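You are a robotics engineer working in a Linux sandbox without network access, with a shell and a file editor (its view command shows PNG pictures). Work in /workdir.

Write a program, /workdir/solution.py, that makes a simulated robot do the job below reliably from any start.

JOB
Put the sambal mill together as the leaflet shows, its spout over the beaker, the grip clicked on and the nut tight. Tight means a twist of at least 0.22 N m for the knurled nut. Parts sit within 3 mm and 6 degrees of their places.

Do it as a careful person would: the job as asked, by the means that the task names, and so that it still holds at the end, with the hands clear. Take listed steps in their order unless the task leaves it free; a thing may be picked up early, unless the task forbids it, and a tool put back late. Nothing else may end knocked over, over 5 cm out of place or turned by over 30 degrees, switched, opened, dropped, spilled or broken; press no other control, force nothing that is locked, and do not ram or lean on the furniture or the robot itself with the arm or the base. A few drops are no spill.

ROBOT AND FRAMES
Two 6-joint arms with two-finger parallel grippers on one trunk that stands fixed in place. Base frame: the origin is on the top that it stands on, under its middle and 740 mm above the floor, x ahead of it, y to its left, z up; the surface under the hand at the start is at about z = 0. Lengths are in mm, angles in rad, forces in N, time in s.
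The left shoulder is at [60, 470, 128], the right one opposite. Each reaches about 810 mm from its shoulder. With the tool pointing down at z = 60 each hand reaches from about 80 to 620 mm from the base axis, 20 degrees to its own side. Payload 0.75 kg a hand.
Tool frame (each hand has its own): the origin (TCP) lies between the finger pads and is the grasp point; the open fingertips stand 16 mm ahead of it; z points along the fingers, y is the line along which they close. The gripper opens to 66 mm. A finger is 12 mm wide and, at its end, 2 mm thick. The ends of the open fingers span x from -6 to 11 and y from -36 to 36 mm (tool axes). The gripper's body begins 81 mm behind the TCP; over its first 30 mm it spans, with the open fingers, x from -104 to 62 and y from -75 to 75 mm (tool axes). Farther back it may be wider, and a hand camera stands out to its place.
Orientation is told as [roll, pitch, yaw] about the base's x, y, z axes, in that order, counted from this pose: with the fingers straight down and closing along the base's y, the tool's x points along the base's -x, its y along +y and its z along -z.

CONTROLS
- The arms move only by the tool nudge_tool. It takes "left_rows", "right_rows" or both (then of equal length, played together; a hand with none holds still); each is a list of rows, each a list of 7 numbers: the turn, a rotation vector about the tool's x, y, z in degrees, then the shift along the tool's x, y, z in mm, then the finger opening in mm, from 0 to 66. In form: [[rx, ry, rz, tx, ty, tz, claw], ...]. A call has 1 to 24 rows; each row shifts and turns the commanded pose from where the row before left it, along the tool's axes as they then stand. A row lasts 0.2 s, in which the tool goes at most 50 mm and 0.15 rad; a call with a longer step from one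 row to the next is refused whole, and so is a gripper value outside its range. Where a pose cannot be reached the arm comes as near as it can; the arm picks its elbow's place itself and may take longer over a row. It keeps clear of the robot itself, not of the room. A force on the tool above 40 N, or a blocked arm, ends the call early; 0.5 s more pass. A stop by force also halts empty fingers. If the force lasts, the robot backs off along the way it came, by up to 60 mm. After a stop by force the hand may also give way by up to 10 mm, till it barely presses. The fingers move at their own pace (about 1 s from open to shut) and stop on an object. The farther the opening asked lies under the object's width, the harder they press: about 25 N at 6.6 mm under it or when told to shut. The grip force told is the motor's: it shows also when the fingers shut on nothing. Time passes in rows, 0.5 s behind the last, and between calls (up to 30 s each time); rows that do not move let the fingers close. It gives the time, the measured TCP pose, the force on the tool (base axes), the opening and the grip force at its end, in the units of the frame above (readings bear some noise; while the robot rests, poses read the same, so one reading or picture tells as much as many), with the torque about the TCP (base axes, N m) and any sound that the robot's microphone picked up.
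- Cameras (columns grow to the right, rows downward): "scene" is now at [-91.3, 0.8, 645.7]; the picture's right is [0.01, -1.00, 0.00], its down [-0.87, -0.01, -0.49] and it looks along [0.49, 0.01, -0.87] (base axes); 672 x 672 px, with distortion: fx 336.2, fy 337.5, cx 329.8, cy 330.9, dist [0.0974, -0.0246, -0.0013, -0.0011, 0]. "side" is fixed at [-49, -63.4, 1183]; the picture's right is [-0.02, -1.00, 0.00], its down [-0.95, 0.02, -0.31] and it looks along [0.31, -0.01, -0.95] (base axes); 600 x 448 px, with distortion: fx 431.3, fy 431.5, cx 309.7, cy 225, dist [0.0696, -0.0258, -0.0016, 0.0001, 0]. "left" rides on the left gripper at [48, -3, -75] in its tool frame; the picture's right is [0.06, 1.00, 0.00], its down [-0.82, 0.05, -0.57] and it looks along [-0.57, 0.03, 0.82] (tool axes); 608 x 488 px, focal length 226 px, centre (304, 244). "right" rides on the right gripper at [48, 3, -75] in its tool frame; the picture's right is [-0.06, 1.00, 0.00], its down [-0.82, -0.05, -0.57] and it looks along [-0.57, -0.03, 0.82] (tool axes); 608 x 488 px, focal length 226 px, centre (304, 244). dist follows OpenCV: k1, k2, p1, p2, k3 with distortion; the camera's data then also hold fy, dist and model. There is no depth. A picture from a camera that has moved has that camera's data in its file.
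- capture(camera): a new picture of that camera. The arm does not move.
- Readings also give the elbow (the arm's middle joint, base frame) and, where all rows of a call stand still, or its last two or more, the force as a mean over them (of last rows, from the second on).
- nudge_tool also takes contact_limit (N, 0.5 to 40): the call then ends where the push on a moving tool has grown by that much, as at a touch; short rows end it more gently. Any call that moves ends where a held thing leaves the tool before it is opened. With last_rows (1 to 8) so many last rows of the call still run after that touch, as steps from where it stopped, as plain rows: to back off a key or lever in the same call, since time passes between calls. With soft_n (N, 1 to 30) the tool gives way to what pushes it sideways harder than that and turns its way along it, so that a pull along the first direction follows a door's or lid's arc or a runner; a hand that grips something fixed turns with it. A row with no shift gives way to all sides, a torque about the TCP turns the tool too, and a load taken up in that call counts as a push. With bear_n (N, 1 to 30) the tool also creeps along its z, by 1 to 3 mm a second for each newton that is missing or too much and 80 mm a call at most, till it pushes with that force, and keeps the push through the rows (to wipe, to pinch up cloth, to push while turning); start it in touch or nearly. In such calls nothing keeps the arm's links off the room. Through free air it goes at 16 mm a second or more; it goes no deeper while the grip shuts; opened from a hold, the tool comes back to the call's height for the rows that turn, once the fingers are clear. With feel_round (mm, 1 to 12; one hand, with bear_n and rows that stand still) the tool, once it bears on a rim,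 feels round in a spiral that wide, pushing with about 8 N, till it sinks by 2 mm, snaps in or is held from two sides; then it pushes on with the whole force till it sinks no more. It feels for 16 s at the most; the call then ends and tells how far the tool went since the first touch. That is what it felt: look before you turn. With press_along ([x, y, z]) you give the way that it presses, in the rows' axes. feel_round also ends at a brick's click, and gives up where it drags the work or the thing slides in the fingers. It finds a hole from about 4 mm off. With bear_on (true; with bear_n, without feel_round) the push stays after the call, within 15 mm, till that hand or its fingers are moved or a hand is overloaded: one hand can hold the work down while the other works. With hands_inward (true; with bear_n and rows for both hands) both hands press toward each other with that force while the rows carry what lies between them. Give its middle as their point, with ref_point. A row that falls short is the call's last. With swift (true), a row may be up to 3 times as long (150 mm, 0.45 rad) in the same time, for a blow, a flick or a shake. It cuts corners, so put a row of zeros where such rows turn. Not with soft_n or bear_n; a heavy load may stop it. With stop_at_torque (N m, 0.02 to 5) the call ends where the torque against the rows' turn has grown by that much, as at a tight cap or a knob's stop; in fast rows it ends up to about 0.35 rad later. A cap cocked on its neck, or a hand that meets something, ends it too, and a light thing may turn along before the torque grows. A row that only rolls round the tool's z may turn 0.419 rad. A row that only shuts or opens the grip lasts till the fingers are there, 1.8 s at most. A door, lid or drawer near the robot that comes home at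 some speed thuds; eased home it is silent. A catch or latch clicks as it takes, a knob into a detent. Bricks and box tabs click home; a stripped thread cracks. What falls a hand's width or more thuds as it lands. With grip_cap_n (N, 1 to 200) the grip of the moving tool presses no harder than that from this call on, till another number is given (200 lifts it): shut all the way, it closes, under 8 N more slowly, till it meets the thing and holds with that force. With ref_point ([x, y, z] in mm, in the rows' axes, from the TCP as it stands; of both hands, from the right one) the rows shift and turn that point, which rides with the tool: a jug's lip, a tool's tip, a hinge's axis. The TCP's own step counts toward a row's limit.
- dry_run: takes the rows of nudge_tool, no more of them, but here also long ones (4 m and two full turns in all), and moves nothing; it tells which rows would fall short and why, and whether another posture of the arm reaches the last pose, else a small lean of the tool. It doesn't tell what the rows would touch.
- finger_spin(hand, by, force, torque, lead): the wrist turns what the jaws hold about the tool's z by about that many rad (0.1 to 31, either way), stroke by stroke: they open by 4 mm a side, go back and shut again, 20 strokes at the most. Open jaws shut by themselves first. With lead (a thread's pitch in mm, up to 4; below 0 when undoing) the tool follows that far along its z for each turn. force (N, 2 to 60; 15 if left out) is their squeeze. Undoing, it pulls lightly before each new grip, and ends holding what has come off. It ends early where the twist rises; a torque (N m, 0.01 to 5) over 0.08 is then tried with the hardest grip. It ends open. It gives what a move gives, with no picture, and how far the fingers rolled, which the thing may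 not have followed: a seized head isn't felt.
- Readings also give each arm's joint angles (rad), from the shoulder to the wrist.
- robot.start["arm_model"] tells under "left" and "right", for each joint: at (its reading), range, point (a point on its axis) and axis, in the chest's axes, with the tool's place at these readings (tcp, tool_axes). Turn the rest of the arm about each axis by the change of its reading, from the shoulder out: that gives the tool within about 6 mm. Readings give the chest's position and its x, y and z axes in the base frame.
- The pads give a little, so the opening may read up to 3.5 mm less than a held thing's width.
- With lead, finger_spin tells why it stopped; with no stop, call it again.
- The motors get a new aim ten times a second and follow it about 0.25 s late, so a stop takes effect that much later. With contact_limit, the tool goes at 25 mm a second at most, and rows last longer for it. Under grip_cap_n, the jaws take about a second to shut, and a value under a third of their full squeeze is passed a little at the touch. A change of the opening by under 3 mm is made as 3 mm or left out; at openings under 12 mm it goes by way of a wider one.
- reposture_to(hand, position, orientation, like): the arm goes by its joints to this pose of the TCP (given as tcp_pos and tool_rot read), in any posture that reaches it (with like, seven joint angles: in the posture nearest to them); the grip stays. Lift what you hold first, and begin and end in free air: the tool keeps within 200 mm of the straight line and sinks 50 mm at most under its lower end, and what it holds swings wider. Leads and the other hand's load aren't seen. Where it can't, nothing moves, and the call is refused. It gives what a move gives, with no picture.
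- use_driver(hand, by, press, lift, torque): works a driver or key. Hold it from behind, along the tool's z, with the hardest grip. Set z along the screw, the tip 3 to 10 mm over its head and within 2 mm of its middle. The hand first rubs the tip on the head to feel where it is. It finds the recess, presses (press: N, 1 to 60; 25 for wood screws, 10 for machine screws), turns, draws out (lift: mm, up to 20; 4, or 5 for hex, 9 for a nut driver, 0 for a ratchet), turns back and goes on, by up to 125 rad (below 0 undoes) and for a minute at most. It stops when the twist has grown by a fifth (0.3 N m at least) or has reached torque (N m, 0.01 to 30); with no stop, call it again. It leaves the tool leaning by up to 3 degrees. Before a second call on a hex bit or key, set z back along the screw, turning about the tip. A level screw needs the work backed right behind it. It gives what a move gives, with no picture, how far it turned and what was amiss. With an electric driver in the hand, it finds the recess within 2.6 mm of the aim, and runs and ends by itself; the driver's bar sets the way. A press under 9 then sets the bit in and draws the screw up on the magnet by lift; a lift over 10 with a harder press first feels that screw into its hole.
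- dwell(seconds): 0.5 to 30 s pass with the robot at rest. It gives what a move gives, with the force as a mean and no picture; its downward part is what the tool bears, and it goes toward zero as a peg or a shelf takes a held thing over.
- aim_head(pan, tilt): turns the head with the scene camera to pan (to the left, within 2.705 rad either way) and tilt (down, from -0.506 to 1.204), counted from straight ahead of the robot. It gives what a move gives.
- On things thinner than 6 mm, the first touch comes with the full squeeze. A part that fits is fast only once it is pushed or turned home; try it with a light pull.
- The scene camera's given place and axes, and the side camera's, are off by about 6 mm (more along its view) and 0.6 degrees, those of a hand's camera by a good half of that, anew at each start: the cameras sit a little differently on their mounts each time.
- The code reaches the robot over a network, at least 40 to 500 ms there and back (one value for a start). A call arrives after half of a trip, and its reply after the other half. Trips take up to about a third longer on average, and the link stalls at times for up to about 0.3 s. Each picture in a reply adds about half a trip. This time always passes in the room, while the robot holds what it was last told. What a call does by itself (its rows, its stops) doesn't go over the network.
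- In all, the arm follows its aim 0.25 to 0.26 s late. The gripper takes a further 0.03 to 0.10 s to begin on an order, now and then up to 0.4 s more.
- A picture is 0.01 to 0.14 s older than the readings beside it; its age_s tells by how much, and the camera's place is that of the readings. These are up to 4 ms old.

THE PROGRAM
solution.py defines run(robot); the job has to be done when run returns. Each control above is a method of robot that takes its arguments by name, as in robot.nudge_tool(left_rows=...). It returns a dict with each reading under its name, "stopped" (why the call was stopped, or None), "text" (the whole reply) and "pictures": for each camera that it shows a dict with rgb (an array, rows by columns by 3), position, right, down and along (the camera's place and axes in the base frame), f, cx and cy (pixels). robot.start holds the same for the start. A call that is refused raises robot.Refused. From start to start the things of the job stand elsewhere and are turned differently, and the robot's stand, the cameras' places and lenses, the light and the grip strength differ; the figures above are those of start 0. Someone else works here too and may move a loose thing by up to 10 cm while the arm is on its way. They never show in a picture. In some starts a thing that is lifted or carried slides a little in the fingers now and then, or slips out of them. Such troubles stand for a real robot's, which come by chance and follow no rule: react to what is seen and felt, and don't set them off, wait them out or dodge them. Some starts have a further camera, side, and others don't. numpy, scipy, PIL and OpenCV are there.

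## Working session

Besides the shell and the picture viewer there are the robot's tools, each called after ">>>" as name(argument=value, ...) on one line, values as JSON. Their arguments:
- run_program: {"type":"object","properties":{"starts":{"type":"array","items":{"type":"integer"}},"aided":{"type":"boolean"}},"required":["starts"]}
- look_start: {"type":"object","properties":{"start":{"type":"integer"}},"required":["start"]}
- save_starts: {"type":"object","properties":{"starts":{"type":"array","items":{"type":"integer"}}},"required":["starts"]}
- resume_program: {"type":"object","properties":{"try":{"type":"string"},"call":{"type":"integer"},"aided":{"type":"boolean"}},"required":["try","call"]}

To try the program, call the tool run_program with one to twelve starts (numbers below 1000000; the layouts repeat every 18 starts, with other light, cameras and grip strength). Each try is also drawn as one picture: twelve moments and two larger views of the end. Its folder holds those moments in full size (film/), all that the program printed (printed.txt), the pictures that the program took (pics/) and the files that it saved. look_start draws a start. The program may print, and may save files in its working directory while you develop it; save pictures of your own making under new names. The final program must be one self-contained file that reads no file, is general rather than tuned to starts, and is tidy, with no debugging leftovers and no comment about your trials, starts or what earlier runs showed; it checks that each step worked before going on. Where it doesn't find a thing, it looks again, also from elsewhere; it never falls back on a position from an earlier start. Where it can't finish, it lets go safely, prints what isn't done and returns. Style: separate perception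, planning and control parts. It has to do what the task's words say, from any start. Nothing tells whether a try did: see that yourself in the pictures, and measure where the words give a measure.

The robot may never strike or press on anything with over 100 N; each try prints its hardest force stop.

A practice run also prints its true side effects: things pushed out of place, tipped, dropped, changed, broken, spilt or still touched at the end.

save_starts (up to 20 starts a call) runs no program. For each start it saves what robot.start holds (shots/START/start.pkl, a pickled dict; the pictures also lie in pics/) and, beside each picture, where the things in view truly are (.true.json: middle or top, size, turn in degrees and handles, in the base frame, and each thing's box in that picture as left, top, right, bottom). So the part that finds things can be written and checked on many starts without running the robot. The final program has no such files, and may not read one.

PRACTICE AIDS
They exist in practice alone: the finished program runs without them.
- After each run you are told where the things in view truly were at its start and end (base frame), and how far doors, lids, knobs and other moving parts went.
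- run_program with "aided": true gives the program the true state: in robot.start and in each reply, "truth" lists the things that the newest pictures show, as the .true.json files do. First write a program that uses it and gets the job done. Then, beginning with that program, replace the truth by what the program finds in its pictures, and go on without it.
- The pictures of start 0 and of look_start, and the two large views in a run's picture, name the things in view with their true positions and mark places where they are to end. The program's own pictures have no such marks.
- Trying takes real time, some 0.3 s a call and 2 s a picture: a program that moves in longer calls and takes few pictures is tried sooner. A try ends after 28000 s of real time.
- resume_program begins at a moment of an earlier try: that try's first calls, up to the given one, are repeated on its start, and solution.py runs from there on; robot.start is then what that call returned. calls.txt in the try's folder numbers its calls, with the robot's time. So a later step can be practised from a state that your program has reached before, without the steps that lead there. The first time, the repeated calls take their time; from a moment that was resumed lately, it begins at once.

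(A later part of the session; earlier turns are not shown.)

```bash
cd /workdir; ls dev dev/src; wc -l dev/src/*
```

```text
dev:
bound.pkl
build.sh
camlib.py
d1.py
d2.py
d3.py
d4.py
dbg.py
ed.py
f1.py
f2.py
fa1.py
fa2.py
fa3.py
final.py
fr.py
fr2.py
g1.py
j2.py
j3.py
j4.py
j5.py
j6.py
j7.py
joint.py
k1.py
k2.py
k3.py
k4.py
lay0.pkl
lay1.pkl
lay10.pkl
lay11.pkl
lay12.pkl
lay13.pkl
lay14.pkl
lay15.pkl
lay16.pkl
lay17.pkl
lay2.pkl
lay3.pkl
lay4.pkl
lay5.pkl
lay6.pkl
lay7.pkl
lay8.pkl
lay9.pkl
lg.py
lib0.py
m1.py
mklay.py
o1.py
o2.py
o3.py
off.py
p1.py
p2.py
pl1.py
pl2.py
q1.py
q2.py
q3.py
q4.py
q5.py
q6.py
q7.py
rec.py
s1.py
sh.py
sheet.py
sp1.py
src
src_ctx3
src_ctx5a
src_ctx6a
src_ctx7a
src_ctx8a
src_ctx9a
src_ctx9b
t_b4.py
t_ctl.py
t_data.py
t_drop.py
t_dry.py
t_feel.py
t_fine.py
t_fing.py
t_nut.py
t_run.py
t_sv.py
t_tip.py
tools.py
tp.py
truth.py
tv.py

dev/src:
a_head.py
b_shapes.py
c_vision.py
d_survey.py
e_hand.py
e_world.py
f_kin.py
g_clear.py
h_grasps.py
k_arm.py
m_job.py
   289 dev/src/a_head.py
   173 dev/src/b_shapes.py
   209 dev/src/c_vision.py
   161 dev/src/d_survey.py
   106 dev/src/e_hand.py
   140 dev/src/e_world.py
    53 dev/src/f_kin.py
   117 dev/src/g_clear.py
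   300 dev/src/h_grasps.py
   225 dev/src/k_arm.py
   584 dev/src/m_job.py
  2357 total
```

```bash
cd /workdir/dev; cat final.py; cat build.sh; python final.py /tmp/clean.py; wc /tmp/clean.py
```

```text
"""Makes the clean solution.py from src/."""
import ast, glob, re, sys
parts=[]
for f in sorted(glob.glob('/workdir/dev/src/*.py')):
    text=open(f).read(); lines=text.split('\n'); drop=set()
    for node in ast.walk(ast.parse(text)):
        if isinstance(node,ast.Expr) and isinstance(node.value,ast.Call) and getattr(node.value.func,'id','') in ('say','show'):
            drop|=set(range(node.lineno-1,node.end_lineno))
    parts.append('\n'.join(l for i,l in enumerate(lines) if i not in drop and '# DEV' not in l).strip('\n'))
s='\n\n\n'.join(parts)+'\n'
tree=ast.parse(s)
open(sys.argv[1] if len(sys.argv)>1 else '/workdir/solution.py','w').write(s)
for i,l in enumerate(s.split('\n'),1):
    if len(l)>120: print('LONG',i,len(l),l.strip()[:60])
import builtins
used={n.id for n in ast.walk(tree) if isinstance(n,ast.Name) and isinstance(n.ctx,ast.Load)}|{n.attr for n in ast.walk(tree) if isinstance(n,ast.Attribute) and isinstance(n.ctx,ast.Load)}
stored={n.id for n in ast.walk(tree) if isinstance(n,ast.Name) and isinstance(n.ctx,ast.Store)}|{n.name for n in ast.walk(tree) if isinstance(n,(ast.FunctionDef,ast.ClassDef))}|{a.asname or a.name for n in ast.walk(tree) if isinstance(n,(ast.Import,ast.ImportFrom)) for a in n.names}
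args={a.arg for a in ast.walk(tree) if isinstance(a,ast.arg)}|{h.name for h in ast.walk(tree) if isinstance(h,ast.ExceptHandler)}
print('unused:',sorted(stored-used-{'_','run','__init__'}))
print('undefined:',sorted({n.id for n in ast.walk(tree) if isinstance(n,ast.Name) and isinstance(n.ctx,ast.Load)}-stored-args-set(dir(builtins))))
top={t.id for n in tree.body if isinstance(n,ast.Assign) for x in n.targets for t in ast.walk(x) if isinstance(t,ast.Name)}|{n.name for n in tree.body if isinstance(n,(ast.FunctionDef,ast.ClassDef))}|{a.asname or a.name for n in tree.body if isinstance(n,(ast.Import,ast.ImportFrom)) for a in n.names}
def check(fn,outer):
    st={n.id for n in ast.walk(fn) if isinstance(n,ast.Name) and isinstance(n.ctx,ast.Store)}|{n.name for n in ast.walk(fn) if isinstance(n,ast.FunctionDef) and n is not fn}|{h.name for h in ast.walk(fn) if isinstance(h,ast.ExceptHandler)}
    ar={a.arg for a in ast.walk(fn) if isinstance(a,ast.arg)}; ld={n.id for n in ast.walk(fn) if isinstance(n,ast.Name) and isinstance(n.ctx,ast.Load)}
    u=(st|ar)-ld-{'_','self',None}; m=ld-st-ar-outer
    if u or m: print('in',fn.name,'unused',u,'missing',m)
for n in tree.body:
    for fn in ([n] if isinstance(n,ast.FunctionDef) else [x for x in getattr(n,'body',[]) if isinstance(x,ast.FunctionDef)]): check(fn,top|set(dir(builtins)))
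print(len(s.split('\n')),'lines')
#!/bin/bash
# build.sh RESUME_PKL|None "step step"
cd /workdir/dev; for f in src/*.py dbg.py ${3:-t_run.py}; do cat $f; echo; echo; done > ../solution.py
python - "$1" "$2" <<'P'
import sys,re
s=open('/workdir/solution.py').read(); r=None if sys.argv[1]=='None' else '/workdir/runs/'+sys.argv[1]
s=re.sub(r'RESUME, STEPS = .*', f'RESUME, STEPS = {r!r}, {sys.argv[2].split()!r}', s); open('/workdir/solution.py','w').write(s); compile(s,'s','exec')
P
LONG 287 122 edges = [(shape.edges(carry(inverse(pose), eye)), pose, weig
LONG 553 127 self.view, self.points, self.tangents, self.signed = view, e
LONG 832 128 return seek_shape(view, SHAPES[name], starts, doubt, reach, 
LONG 907 123 misses = [weight @ step_between(tool_pose(side, read + self.
LONG 1065 121 fits = [probe_shape(view, SHAPES[name], shifted(base @ place
LONG 1236 122 middle = moved(tool_pose(side, (start + end) / 2), chance.no
LONG 1412 125 rated = [(rating[0] + np.linalg.norm(place[:2, 3] - start[:2
LONG 1420 122 return move._replace(hold=move.hold._replace(pose=spin @ mov
LONG 1750 121 commands.append(frame(pivot + shift, turn('z', twist * swell
unused: ['on_level', 'upright']
undefined: []
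2337 lines
  2336  14033 117605 /tmp/clean.py
```

```bash
cd /workdir/dev; cat src/a_head.py src/b_shapes.py
```

```text
"""Assembles the sambal mill with two arms, guided by the head camera and the hand cameras.

The file has four parts: geometry (frames and the shapes of the things), perception, planning and control.
Lengths are in mm; angles are in degrees unless a name says otherwise.
"""
import re
from contextlib import suppress
from copy import copy
from functools import lru_cache, partial
from itertools import islice, product
from typing import NamedTuple

import cv2
import numpy as np
from scipy import ndimage
from scipy.optimize import least_squares, linear_sum_assignment
from scipy.spatial import ConvexHull, cKDTree
from scipy.spatial.transform import Rotation

UP = np.array([0.0, 0.0, 1.0])


class Trouble(Exception):
    """A step did not work out."""


class Hopeless(Exception):
    """A step can't be taken, however often it is tried."""


# ======================================================================================================
# Geometry
# ======================================================================================================

def turn(axis, degrees):
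    """Rotation matrix about a named axis or a vector."""
    if isinstance(axis, str):
        axis = np.eye(3)['xyz'.index(axis)]
    return Rotation.from_rotvec(unit(axis) * np.radians(degrees)).as_matrix()


def rotvec(matrix):
    return np.degrees(Rotation.from_matrix(matrix).as_rotvec())


def from_rotvec(degrees):
    return Rotation.from_rotvec(np.radians(degrees)).as_matrix()


def unit(vector):
    vector = np.asarray(vector, float)
    return vector / (np.linalg.norm(vector, axis=-1, keepdims=True) + 1e-12)


def frame(position=(0, 0, 0), axes=np.eye(3)):
    pose = np.eye(4)
    pose[:3, :3], pose[:3, 3] = axes, position
    return pose


def standing(x, y, z=0.0, yaw=0.0):
    return frame((x, y, z), turn('z', yaw))


def inverse(pose):
    return frame(-pose[:3, :3].T @ pose[:3, 3], pose[:3, :3].T)


def carry(pose, points):
    return np.asarray(points, float) @ pose[:3, :3].T + pose[:3, 3]


def shifted(pose, shift):
    return frame(pose[:3, 3] + shift, pose[:3, :3])


def stepped(pose, step):
    """The pose shifted by step[:3] and turned about its own origin by the rotation vector step[3:]."""
    return frame(pose[:3, 3] + step[:3], from_rotvec(step[3:]) @ pose[:3, :3])


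def step_between(start, end):
    return np.concatenate([end[:3, 3] - start[:3, 3], rotvec(end[:3, :3] @ start[:3, :3].T)])


def yaw_of(pose):
    return np.degrees(np.arctan2(pose[1, 0] - pose[0, 1], pose[0, 0] + pose[1, 1]))


def angle_between(a, b):
    return np.degrees(np.arccos(np.clip(unit(a) @ unit(b), -1, 1)))


def wrap(degrees, period=360.0):
    return (degrees + period / 2) % period - period / 2


def aligning(a, b):
    """The smallest rotation that takes direction a to direction b."""
    axis = np.cross(a, b)
    return turn(axis, angle_between(a, b)) if np.linalg.norm(axis) > 1e-9 else np.eye(3)


def regular(corners, flats, phase=0.0, centre=(0, 0)):
    """Regular polygon by its width across flats; the first flat faces the direction phase."""
    angles = np.radians(phase + (np.arange(corners) + 0.5) * 360 / corners)
    return np.c_[np.cos(angles), np.sin(angles)] * flats / 2 / np.cos(np.pi / corners) + centre


def rectangle(x0, x1, y0, y1):
    return np.array([(x0, y0), (x1, y0), (x1, y1), (x0, y1)], float)


class Outline:
    """A filled polygon with a quick test of whether points lie well inside it."""
    CELL = 0.25

    def __init__(self, corners, margin):
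        corners = np.asarray(corners, float)
        self.low = corners.min(0) - 2
        size = np.ceil((corners.max(0) + 2 - self.low) / self.CELL).astype(int)
        grid = np.zeros((size[1], size[0]), np.uint8)
        cv2.fillPoly(grid, [np.round((corners - self.low) / self.CELL * 16).astype(np.int32)], 1, shift=4)
        reach = int(round(abs(margin) / self.CELL))
        self.grid = (cv2.erode if margin > 0 else cv2.dilate)(grid, np.ones((2 * reach + 1,) * 2, np.uint8)) > 0

    def holds(self, a, b):
        column = np.clip((a - self.low[0]) / self.CELL + 0.5, 0, self.grid.shape[1] - 1).astype(np.intp)
        row = np.clip((b - self.low[1]) / self.CELL + 0.5, 0, self.grid.shape[0] - 1).astype(np.intp)
        return self.grid[row, column]


def circle(radius, step):
    angles = np.linspace(0, 2 * np.pi, int(np.ceil(2 * np.pi * radius / step)), endpoint=False)
    return radius * np.c_[np.cos(angles), np.sin(angles)]


def along_outline(corners, step):
    """Points on a closed polygon, no farther apart than step."""
    return np.vstack([np.linspace(a, b, int(np.ceil(np.linalg.norm(b - a) / step)), endpoint=False)
                      for a, b in zip(corners, np.roll(corners, -1, 0))])


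class Edges(NamedTuple):
    """Points on edges, each with its tangent, the length that it stands for, its weight and whether the picture
    must be brighter on the tangent's left."""
    points: np.ndarray
    tangents: np.ndarray
    spans: np.ndarray
    weights: np.ndarray
    signed: np.ndarray


def joined(edges):
    return Edges(*map(np.concatenate, zip(*edges)))


class Shape:
    """A rigid thing: the edges that show in pictures, the solids that hide them and points on its skin."""
    SKIN, GRAIN = 0.5, 6.0

    def __init__(self, spacing=1.5):
        self.spacing = spacing
        self.cloud, self.pieces = np.zeros((0, 3)), []
        self.fixed, self.cones, self.solids = [], [], []
        self.low = self.high = np.zeros(3)

    def _edge(self, points, tangents, signed=False):
        count = len(points)
        return Edges(points, tangents, np.full(count, self.spacing), np.ones(count), np.full(count, signed))

    def _skin(self, loops):
        first = len(self.cloud)
        self.cloud = np.vstack([self.cloud, *loops])
        self.pieces.append((first, len(self.cloud)))
        self.low, self.high = self.cloud.min(0) - 1, self.cloud.max(0) + 1

    def ring(self, radius, z, centre=(0, 0), arc=(0, 360), bright=0):
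        """A circular edge; bright tells whether, seen from above, it is brighter inside (1) or outside (-1)."""
        count = max(12, int(np.radians(arc[1] - arc[0]) * radius / self.spacing))
        angles = np.radians(arc[0] + (np.arange(count) + 0.5) / count * (arc[1] - arc[0]))
        cos, sin = np.cos(angles), np.sin(angles)
        points = np.c_[centre[0] + radius * cos, centre[1] + radius * sin, np.full(count, z)]
        self.fixed.append(self._edge(points, np.c_[-sin, cos, np.zeros(count)] * (bright or 1), bool(bright)))
        return self

    def line(self, start, end):
        self.fixed.append(self._straight(np.array(start, float), np.array(end, float)))
        return self

    def _straight(self, start, end):
        count = max(2, int(np.linalg.norm(end - start) / self.spacing))
        share = (np.arange(count)[:, None] + 0.5) / count
        return self._edge(start + share * (end - start), np.tile(unit(end - start), (count, 1)))

    def loop(self, corners, z):
        for a, b in zip(corners, np.roll(corners, -1, 0)):
            self.line((*a, z), (*b, z))
        return self

    def posts(self, corners, z0, z1):
        for corner in corners:
            self.line((*corner, z0), (*corner, z1))
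        return self

    def flank(self, r0, z0, r1, z1, centre=(0, 0)):
        """The two outline edges of a cylinder or cone, which move with the viewpoint."""
        self.cones.append((r0, z0, r1, z1, centre))
        return self

    def lathe(self, profile, centre=(0, 0)):
        profile = np.array(profile, float)
        self._skin([np.c_[circle(r, self.GRAIN) + centre, np.full(len(circle(r, self.GRAIN)), z)]
                    for r, z in along_outline(profile, self.GRAIN)])
        profile[profile[:, 0] == 0, 0] = -1.5
        outline = Outline(profile, self.SKIN)
        self.solids.append((True, lambda p: outline.holds(np.hypot(p[..., 0] - centre[0], p[..., 1] - centre[1]),
                                                          p[..., 2])))
        return self

    def prism(self, corners, z0, z1, solid=True):
        """Adds an upright prism or, with solid false, cuts it out of what has been added so far."""
        skin = self.SKIN if solid else -self.SKIN
        outline = Outline(corners, skin)
        if solid:
            rim = along_outline(corners, self.GRAIN)
            lid = np.stack(np.meshgrid(*map(partial(np.arange, step=self.GRAIN), rim.min(0), rim.max(0))), -1)
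            lid = lid[outline.holds(lid[..., 0], lid[..., 1])]
            self._skin([np.c_[rim, np.full(len(rim), z)]
                        for z in np.linspace(z0, z1, int(np.ceil((z1 - z0) / self.GRAIN)) + 1)]
                       + [np.c_[lid, np.full(len(lid), z1)]])
        self.solids.append((solid, lambda p: outline.holds(p[..., 0], p[..., 1])
                            & (p[..., 2] > z0 + skin) & (p[..., 2] < z1 - skin)))
        return self

    def holds(self, points):
        inside = np.zeros(points.shape[:-1], bool)
        for solid, test in self.solids:
            inside = inside | test(points) if solid else inside & ~test(points)
        return inside

    def hides(self, points, eye):
        """Which points (in the shape's frame) it hides from the eye."""
        hidden = np.zeros(len(points), bool)
        if not self.solids:
            return hidden
        rays = eye - points
        length = np.linalg.norm(rays, axis=1)
        rays = rays / length[:, None] + 1e-9
        a, b = (self.low - points) / rays, (self.high - points) / rays
        enter = np.maximum(np.minimum(a, b).max(1), 0)
        leave = np.minimum(np.maximum(a, b).min(1), length)
        hit = np.flatnonzero(leave > enter)
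        if len(hit):
            depth = enter[hit, None] + np.arange(0, (leave - enter)[hit].max() + 1, 1.0)
            depth = np.minimum(depth, leave[hit, None])
            hidden[hit] = self.holds(points[hit, None] + depth[..., None] * rays[hit, None]).any(1)
        return hidden

    def edges(self, eye):
        """All edges as seen from the eye (in the shape's frame)."""
        edges = list(self.fixed)
        for r0, z0, r1, z1, centre in self.cones:
            away = eye[:2] - centre
            cosine = (r0 + (r1 - r0) / (z1 - z0) * (eye[2] - z0)) / (np.hypot(*away) + 1e-9)
            for side in (-1, 1) if abs(cosine) < 0.98 else ():
                angle = np.arctan2(away[1], away[0]) + side * np.arccos(cosine)
                out = np.array([np.cos(angle), np.sin(angle)])
                edges.append(self._straight(np.r_[centre + r0 * out, z0], np.r_[centre + r1 * out, z1]))
        return joined(edges)


class Group:
    """Shapes that stand fixed to each other, each as (shape, pose, weight of its edges)."""

    def __init__(self, members):
        self.members = members

    def hides(self, points, eye):
        hidden = np.zeros(len(points), bool)
        for shape, pose, _ in self.members:
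            back = inverse(pose)
            hidden[~hidden] = shape.hides(carry(back, points[~hidden]), carry(back, eye))
        return hidden

    def edges(self, eye):
        edges = [(shape.edges(carry(inverse(pose), eye)), pose, weight) for shape, pose, weight in self.members if weight]
        return joined([own._replace(points=carry(pose, own.points), tangents=own.tangents @ pose[:3, :3].T,
                                    weights=own.weights * weight) for own, pose, weight in edges])


# The shapes of the things. Each stands on z = 0 with its axis at the origin. The base's x runs from the beaker's
# ring to the spindle, the pan's spout points along its -x and the crank's arm along its +x.

PLATE_TOP, FLANGE_TOP, BOSS_TOP, SPINDLE_TOP, SPINDLE_RADIUS = 10.0, 70.0, 86.2, 216.0, 4.75
RING_X, CRANK_LENGTH, PIN_TOP = -92.1, 85.0, 35.0


def tube(spacing, inner, outer, z0, z1):
    shape = Shape(spacing).lathe([(inner, z0), (outer, z0), (outer, z1), (inner, z1)])
    return shape.ring(outer, z0).ring(outer, z1).ring(inner, z1).flank(outer, z0, outer, z1)


def base_shape():
    plate, boss = rectangle(-129.2, 54.4, -69.4, 69.4), regular(4, 20)
    shape = Shape(1.5).prism(plate, 0, PLATE_TOP).loop(plate, PLATE_TOP).loop(plate, 0)
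    for bolt in rectangle(-114.7, 40, -54.9, 54.9):
        shape.ring(6.45, 16, bolt)
    shape.ring(27.4, 14.6, (RING_X, 0))
    shape.lathe([(0, 0), (33.7, 0), (33.7, PLATE_TOP), (21.1, 24), (21.1, 64), (34, 64), (34, FLANGE_TOP),
                 (0, FLANGE_TOP)])
    shape.ring(21.1, 24).flank(21.1, 24, 21.1, 64).ring(33.8, 64).ring(33.8, FLANGE_TOP)
    shape.prism(boss, FLANGE_TOP - 1, BOSS_TOP).loop(boss, FLANGE_TOP).loop(boss, BOSS_TOP)
    return shape.posts(boss, FLANGE_TOP, BOSS_TOP)


def spindle_shape():
    r = SPINDLE_RADIUS
    shape = Shape(1.0).lathe([(0, BOSS_TOP - 2), (r, BOSS_TOP - 2), (r, SPINDLE_TOP), (0, SPINDLE_TOP)])
    return shape.flank(r, BOSS_TOP, r, SPINDLE_TOP - 1).ring(4.2, SPINDLE_TOP)


def beaker_shape():
    shape = Shape(1.5).lathe([(0, 0), (25, 0), (28, 45), (26, 45), (23, 2), (0, 2)])
    return shape.ring(28, 45).ring(26, 45).ring(25, 0).ring(23, 2).flank(25, 0, 28, 45)


def pan_shape():
    hole = regular(4, 21.2)
    shape = Shape(1.5).lathe([(0, 0), (55, 0), (55, 28), (52, 28), (52, 4), (0, 4)]).prism(hole, -1, 4, False)
    shape.prism(rectangle(-80, -50, -13.8, 13.8), 0, 28).prism(rectangle(-81, -45, -11, 11), 4, 29, False)
    for radius, z in ((55, 28), (52, 28), (55, 0), (52, 4)):
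        shape.ring(radius, z, arc=(-166, 166))
    for side in (-1, 1):
        for y, z in ((13.8, 28), (11, 28), (13.8, 0), (11, 4)):
            shape.line((-52, side * y, z), (-80, side * y, z))
        shape.line((-80, side * 13.8, 0), (-80, side * 13.8, 28))
    return shape.line((-80, -11, 4), (-80, 11, 4)).loop(hole, 4).flank(55, 0, 55, 28)


def stone_shape():
    hole = regular(4, 21.0)
    shape = Shape(1.2).lathe([(0, 0), (29, 0), (29, 22), (0, 22)]).prism(hole, -1, 23, False)
    return shape.loop(hole, 22).ring(29, 22).ring(29, 0).flank(29, 0, 29, 22)


def runner_shape():
    hexagon = regular(6, 18, 30)
    shape = tube(1.2, 19, 29, 0, 21).lathe([(5.5, 0), (12.5, 0), (12.5, 66), (5.5, 66)])
    shape.prism(hexagon, 65, 79).loop(hexagon, 79).loop(regular(6, 15.9, 30), 80).posts(hexagon, 66, 79)
    return shape.flank(12.5, 21, 12.5, 66).ring(12.5, 66).ring(5.5, 80)


def hopper_shape():
    shape = Shape(1.5).lathe([(30, 0), (33, 0), (33, 6), (28, 11), (51, 35.4), (51, 46), (48, 46), (48, 36),
                              (23.6, 9.5), (23.6, 6), (30, 6)])
    shape.ring(51, 46).ring(48, 46).ring(51, 35.4).ring(48, 36).ring(23.6, 9.5).ring(33, 0).ring(33, 6)
    return shape.ring(30, 0).flank(51, 35.4, 51, 46).flank(28, 11, 51, 35.4).flank(33, 0, 33, 6)


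def crank_shape():
    end = (CRANK_LENGTH, 0)
    shape = Shape(1.0).lathe([(5.3, 0), (17, 0), (17, 14), (15, 14), (15, 17), (5.3, 17)])
    shape.prism(rectangle(12, CRANK_LENGTH, -8, 8), 0, 10.2)
    shape.lathe([(0, 0), (11, 0), (11, 10.2), (4, 10.2), (4, PIN_TOP), (0, PIN_TOP)], end)
    shape.ring(17, 0).ring(17, 14).ring(15, 17).ring(5.3, 17).flank(17, 0, 17, 14)
    shape.ring(11, 0, end).ring(11, 10.2, end, (-135, 135)).flank(11, 0, 11, 10.2, end)
    for y, z in ((-8, 0), (8, 0), (-8, 10.2), (8, 10.2)):
        shape.line((16, y, z), (CRANK_LENGTH - 8, y, z))
    return shape.flank(4, 10.2, 4, PIN_TOP - 1, end).ring(4, PIN_TOP - 1, end).ring(4, 10.2, end)


def spring_shape():
    shape = Shape(0.6).lathe([(6.1, 0), (9.2, 0), (9.2, 17), (6.1, 17)]).flank(9.2, 1, 9.2, 16)
    return shape.ring(9.2, 16.8).ring(8.3, 16.8, bright=1).ring(6.4, 16.8).ring(6.1, 1.3)


def nut_shape():
    shape = tube(0.8, 5.2, 16.8, 4, 15).lathe([(5.2, 0), (10, 0), (10, 5), (5.2, 5)])
    return shape.ring(10, 0).ring(5.2, 0).flank(10, 0, 10, 4)


def grip_shape():
    profile = [(11.5, 0), (11.5, 25), (14.8, 30), (14.8, 42), (10, 48)]
    shape = Shape(1.0).lathe([(0, 0)] + profile + [(0, 48)])
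    for (r0, z0), (r1, z1) in zip(profile, profile[1:]):
        shape.flank(r0, z0, r1, z1)
    return shape.ring(11.5, 0).ring(14.8, 30).ring(14.8, 42).ring(10, 48)


def leaflet_shape():
    shape = Shape(4.0).prism(rectangle(0, 2, -210, 210), 0, 300)
    for y in (-150, -90, -30, 30, 90, 150):
        shape.prism(rectangle(0, 2, y - 30, y + 30), 0, 300)
    for z in (0, 97, 186, 275, 300):
        shape.line((-1, -205, z), (-1, 205, z))
    for y, z0, z1 in ((-210, 0, 300), (-122, 97, 275), (-41, 8, 275), (41, 97, 275), (122, 8, 275), (210, 0, 300)):
        shape.line((-1, y, z0), (-1, y, z1))
    return shape


def robot_body():
    """The mast and the feet of the arms as (shape, pose)."""
    mast = Shape().lathe([(0, 0), (49, 0), (49, 46), (0, 46)]).prism(regular(4, 62), 46, 110)
    foot = Shape().lathe([(0, 0), (108, 0), (108, 20), (0, 20)]).lathe([(0, 20), (66, 20), (62, 150), (0, 150)])
    foot.prism(rectangle(-215, 0, -60, 60), 0, 80)
    return [(mast, standing(0, 0)), (Shape().prism(regular(4, 38), 0, 450), frame((-10, 0, 105), turn('y', -19))),
            (foot, standing(60, 470)), (foot, standing(60, -470))]


ROBOT_BODY = robot_body()
SHAPES = {'base': base_shape(), 'spindle': spindle_shape(), 'leaflet': leaflet_shape(),
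          'beaker': beaker_shape(), 'pan': pan_shape(), 'stone': stone_shape(),
          'spacer': tube(0.6, 5.8, 9, 0, 10).ring(5.8, 0), 'runner': runner_shape(), 'hopper': hopper_shape(),
          'crank': crank_shape(), 'spring': spring_shape(), 'nut': nut_shape(), 'grip': grip_shape()}
ROUND = ('beaker', 'spacer', 'hopper', 'spring', 'nut', 'grip')
NUT_WIDTH = 33.6


class Fall(NamedTuple):
    """A way in which a part may lie after a fall: tipped by that much about an axis. It can be held at the centre,
    between pads this far apart; tipped back to the end and let go, it settles nearer to upright."""
    axis: str
    tilt: float
    end: float
    centre: tuple
    width: float


FALLS = {'beaker': [Fall('y', 86, 16, (0, 0, 24), 53.2)], 'stone': [Fall('y', 90, 20, (0, 0, 11), 58)],
         'spacer': [Fall('y', 90, 20, (0, 0, 5.5), 18)], 'runner': [Fall('y', 109, 24, (0, 0, 38), 25)],
         'hopper': [Fall('y', 63, 15, (0, 49.5, 41), 3), Fall('y', 180, 92, (0, 28.3, 5), 9.4)],
         'crank': [Fall('x', 90, 52, (36, 0, 5.1), 10.2), Fall('x', -90, -52, (36, 0, 5.1), 10.2)],
         'spring': [Fall('y', 90, 15, (0, 0, 9), 17)],
         'nut': [Fall('y', 90, 20, (0, 0, 9.5), NUT_WIDTH), Fall('y', 180, 90, (0, 0, 7.5), NUT_WIDTH)]}


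def middle_of(name, pose):
    return carry(pose, (0, 0, SHAPES[name].high[2] / 2))


def tipped(name, axis, tilt):
    """The pose of a part that is tipped about this axis and touches the table, with its middle over the origin."""
    pose = frame(axes=turn(axis, tilt))
    return shifted(pose, -np.r_[middle_of(name, pose)[:2], carry(pose, SHAPES[name].cloud)[:, 2].min()])


def at_rest(name, fall=None):
    """A part's pose on the table, as it is laid out or after a fall, before it is shifted and turned."""
    if fall:
        return tipped(name, fall.axis, fall.tilt)
    return frame((0, 0, 14.0), turn('y', -84)) @ frame((0, 0, -24)) if name == 'grip' else np.eye(4)


def fall_of(name, pose):
    """The fall after which a part lies like this, or None."""
    return max([None, *FALLS.get(name, ())], key=lambda fall: at_rest(name, fall)[2, :3] @ pose[2, :3])


def symmetry(name, pose):
    """The turn about the upright after which a part so placed looks the same; 0 where any turn will do."""
    return {'pan': 360, 'crank': 360, 'stone': 90, 'runner': 60}.get(name, 0) if abs(pose[2, 2]) > 0.9 else 360
```

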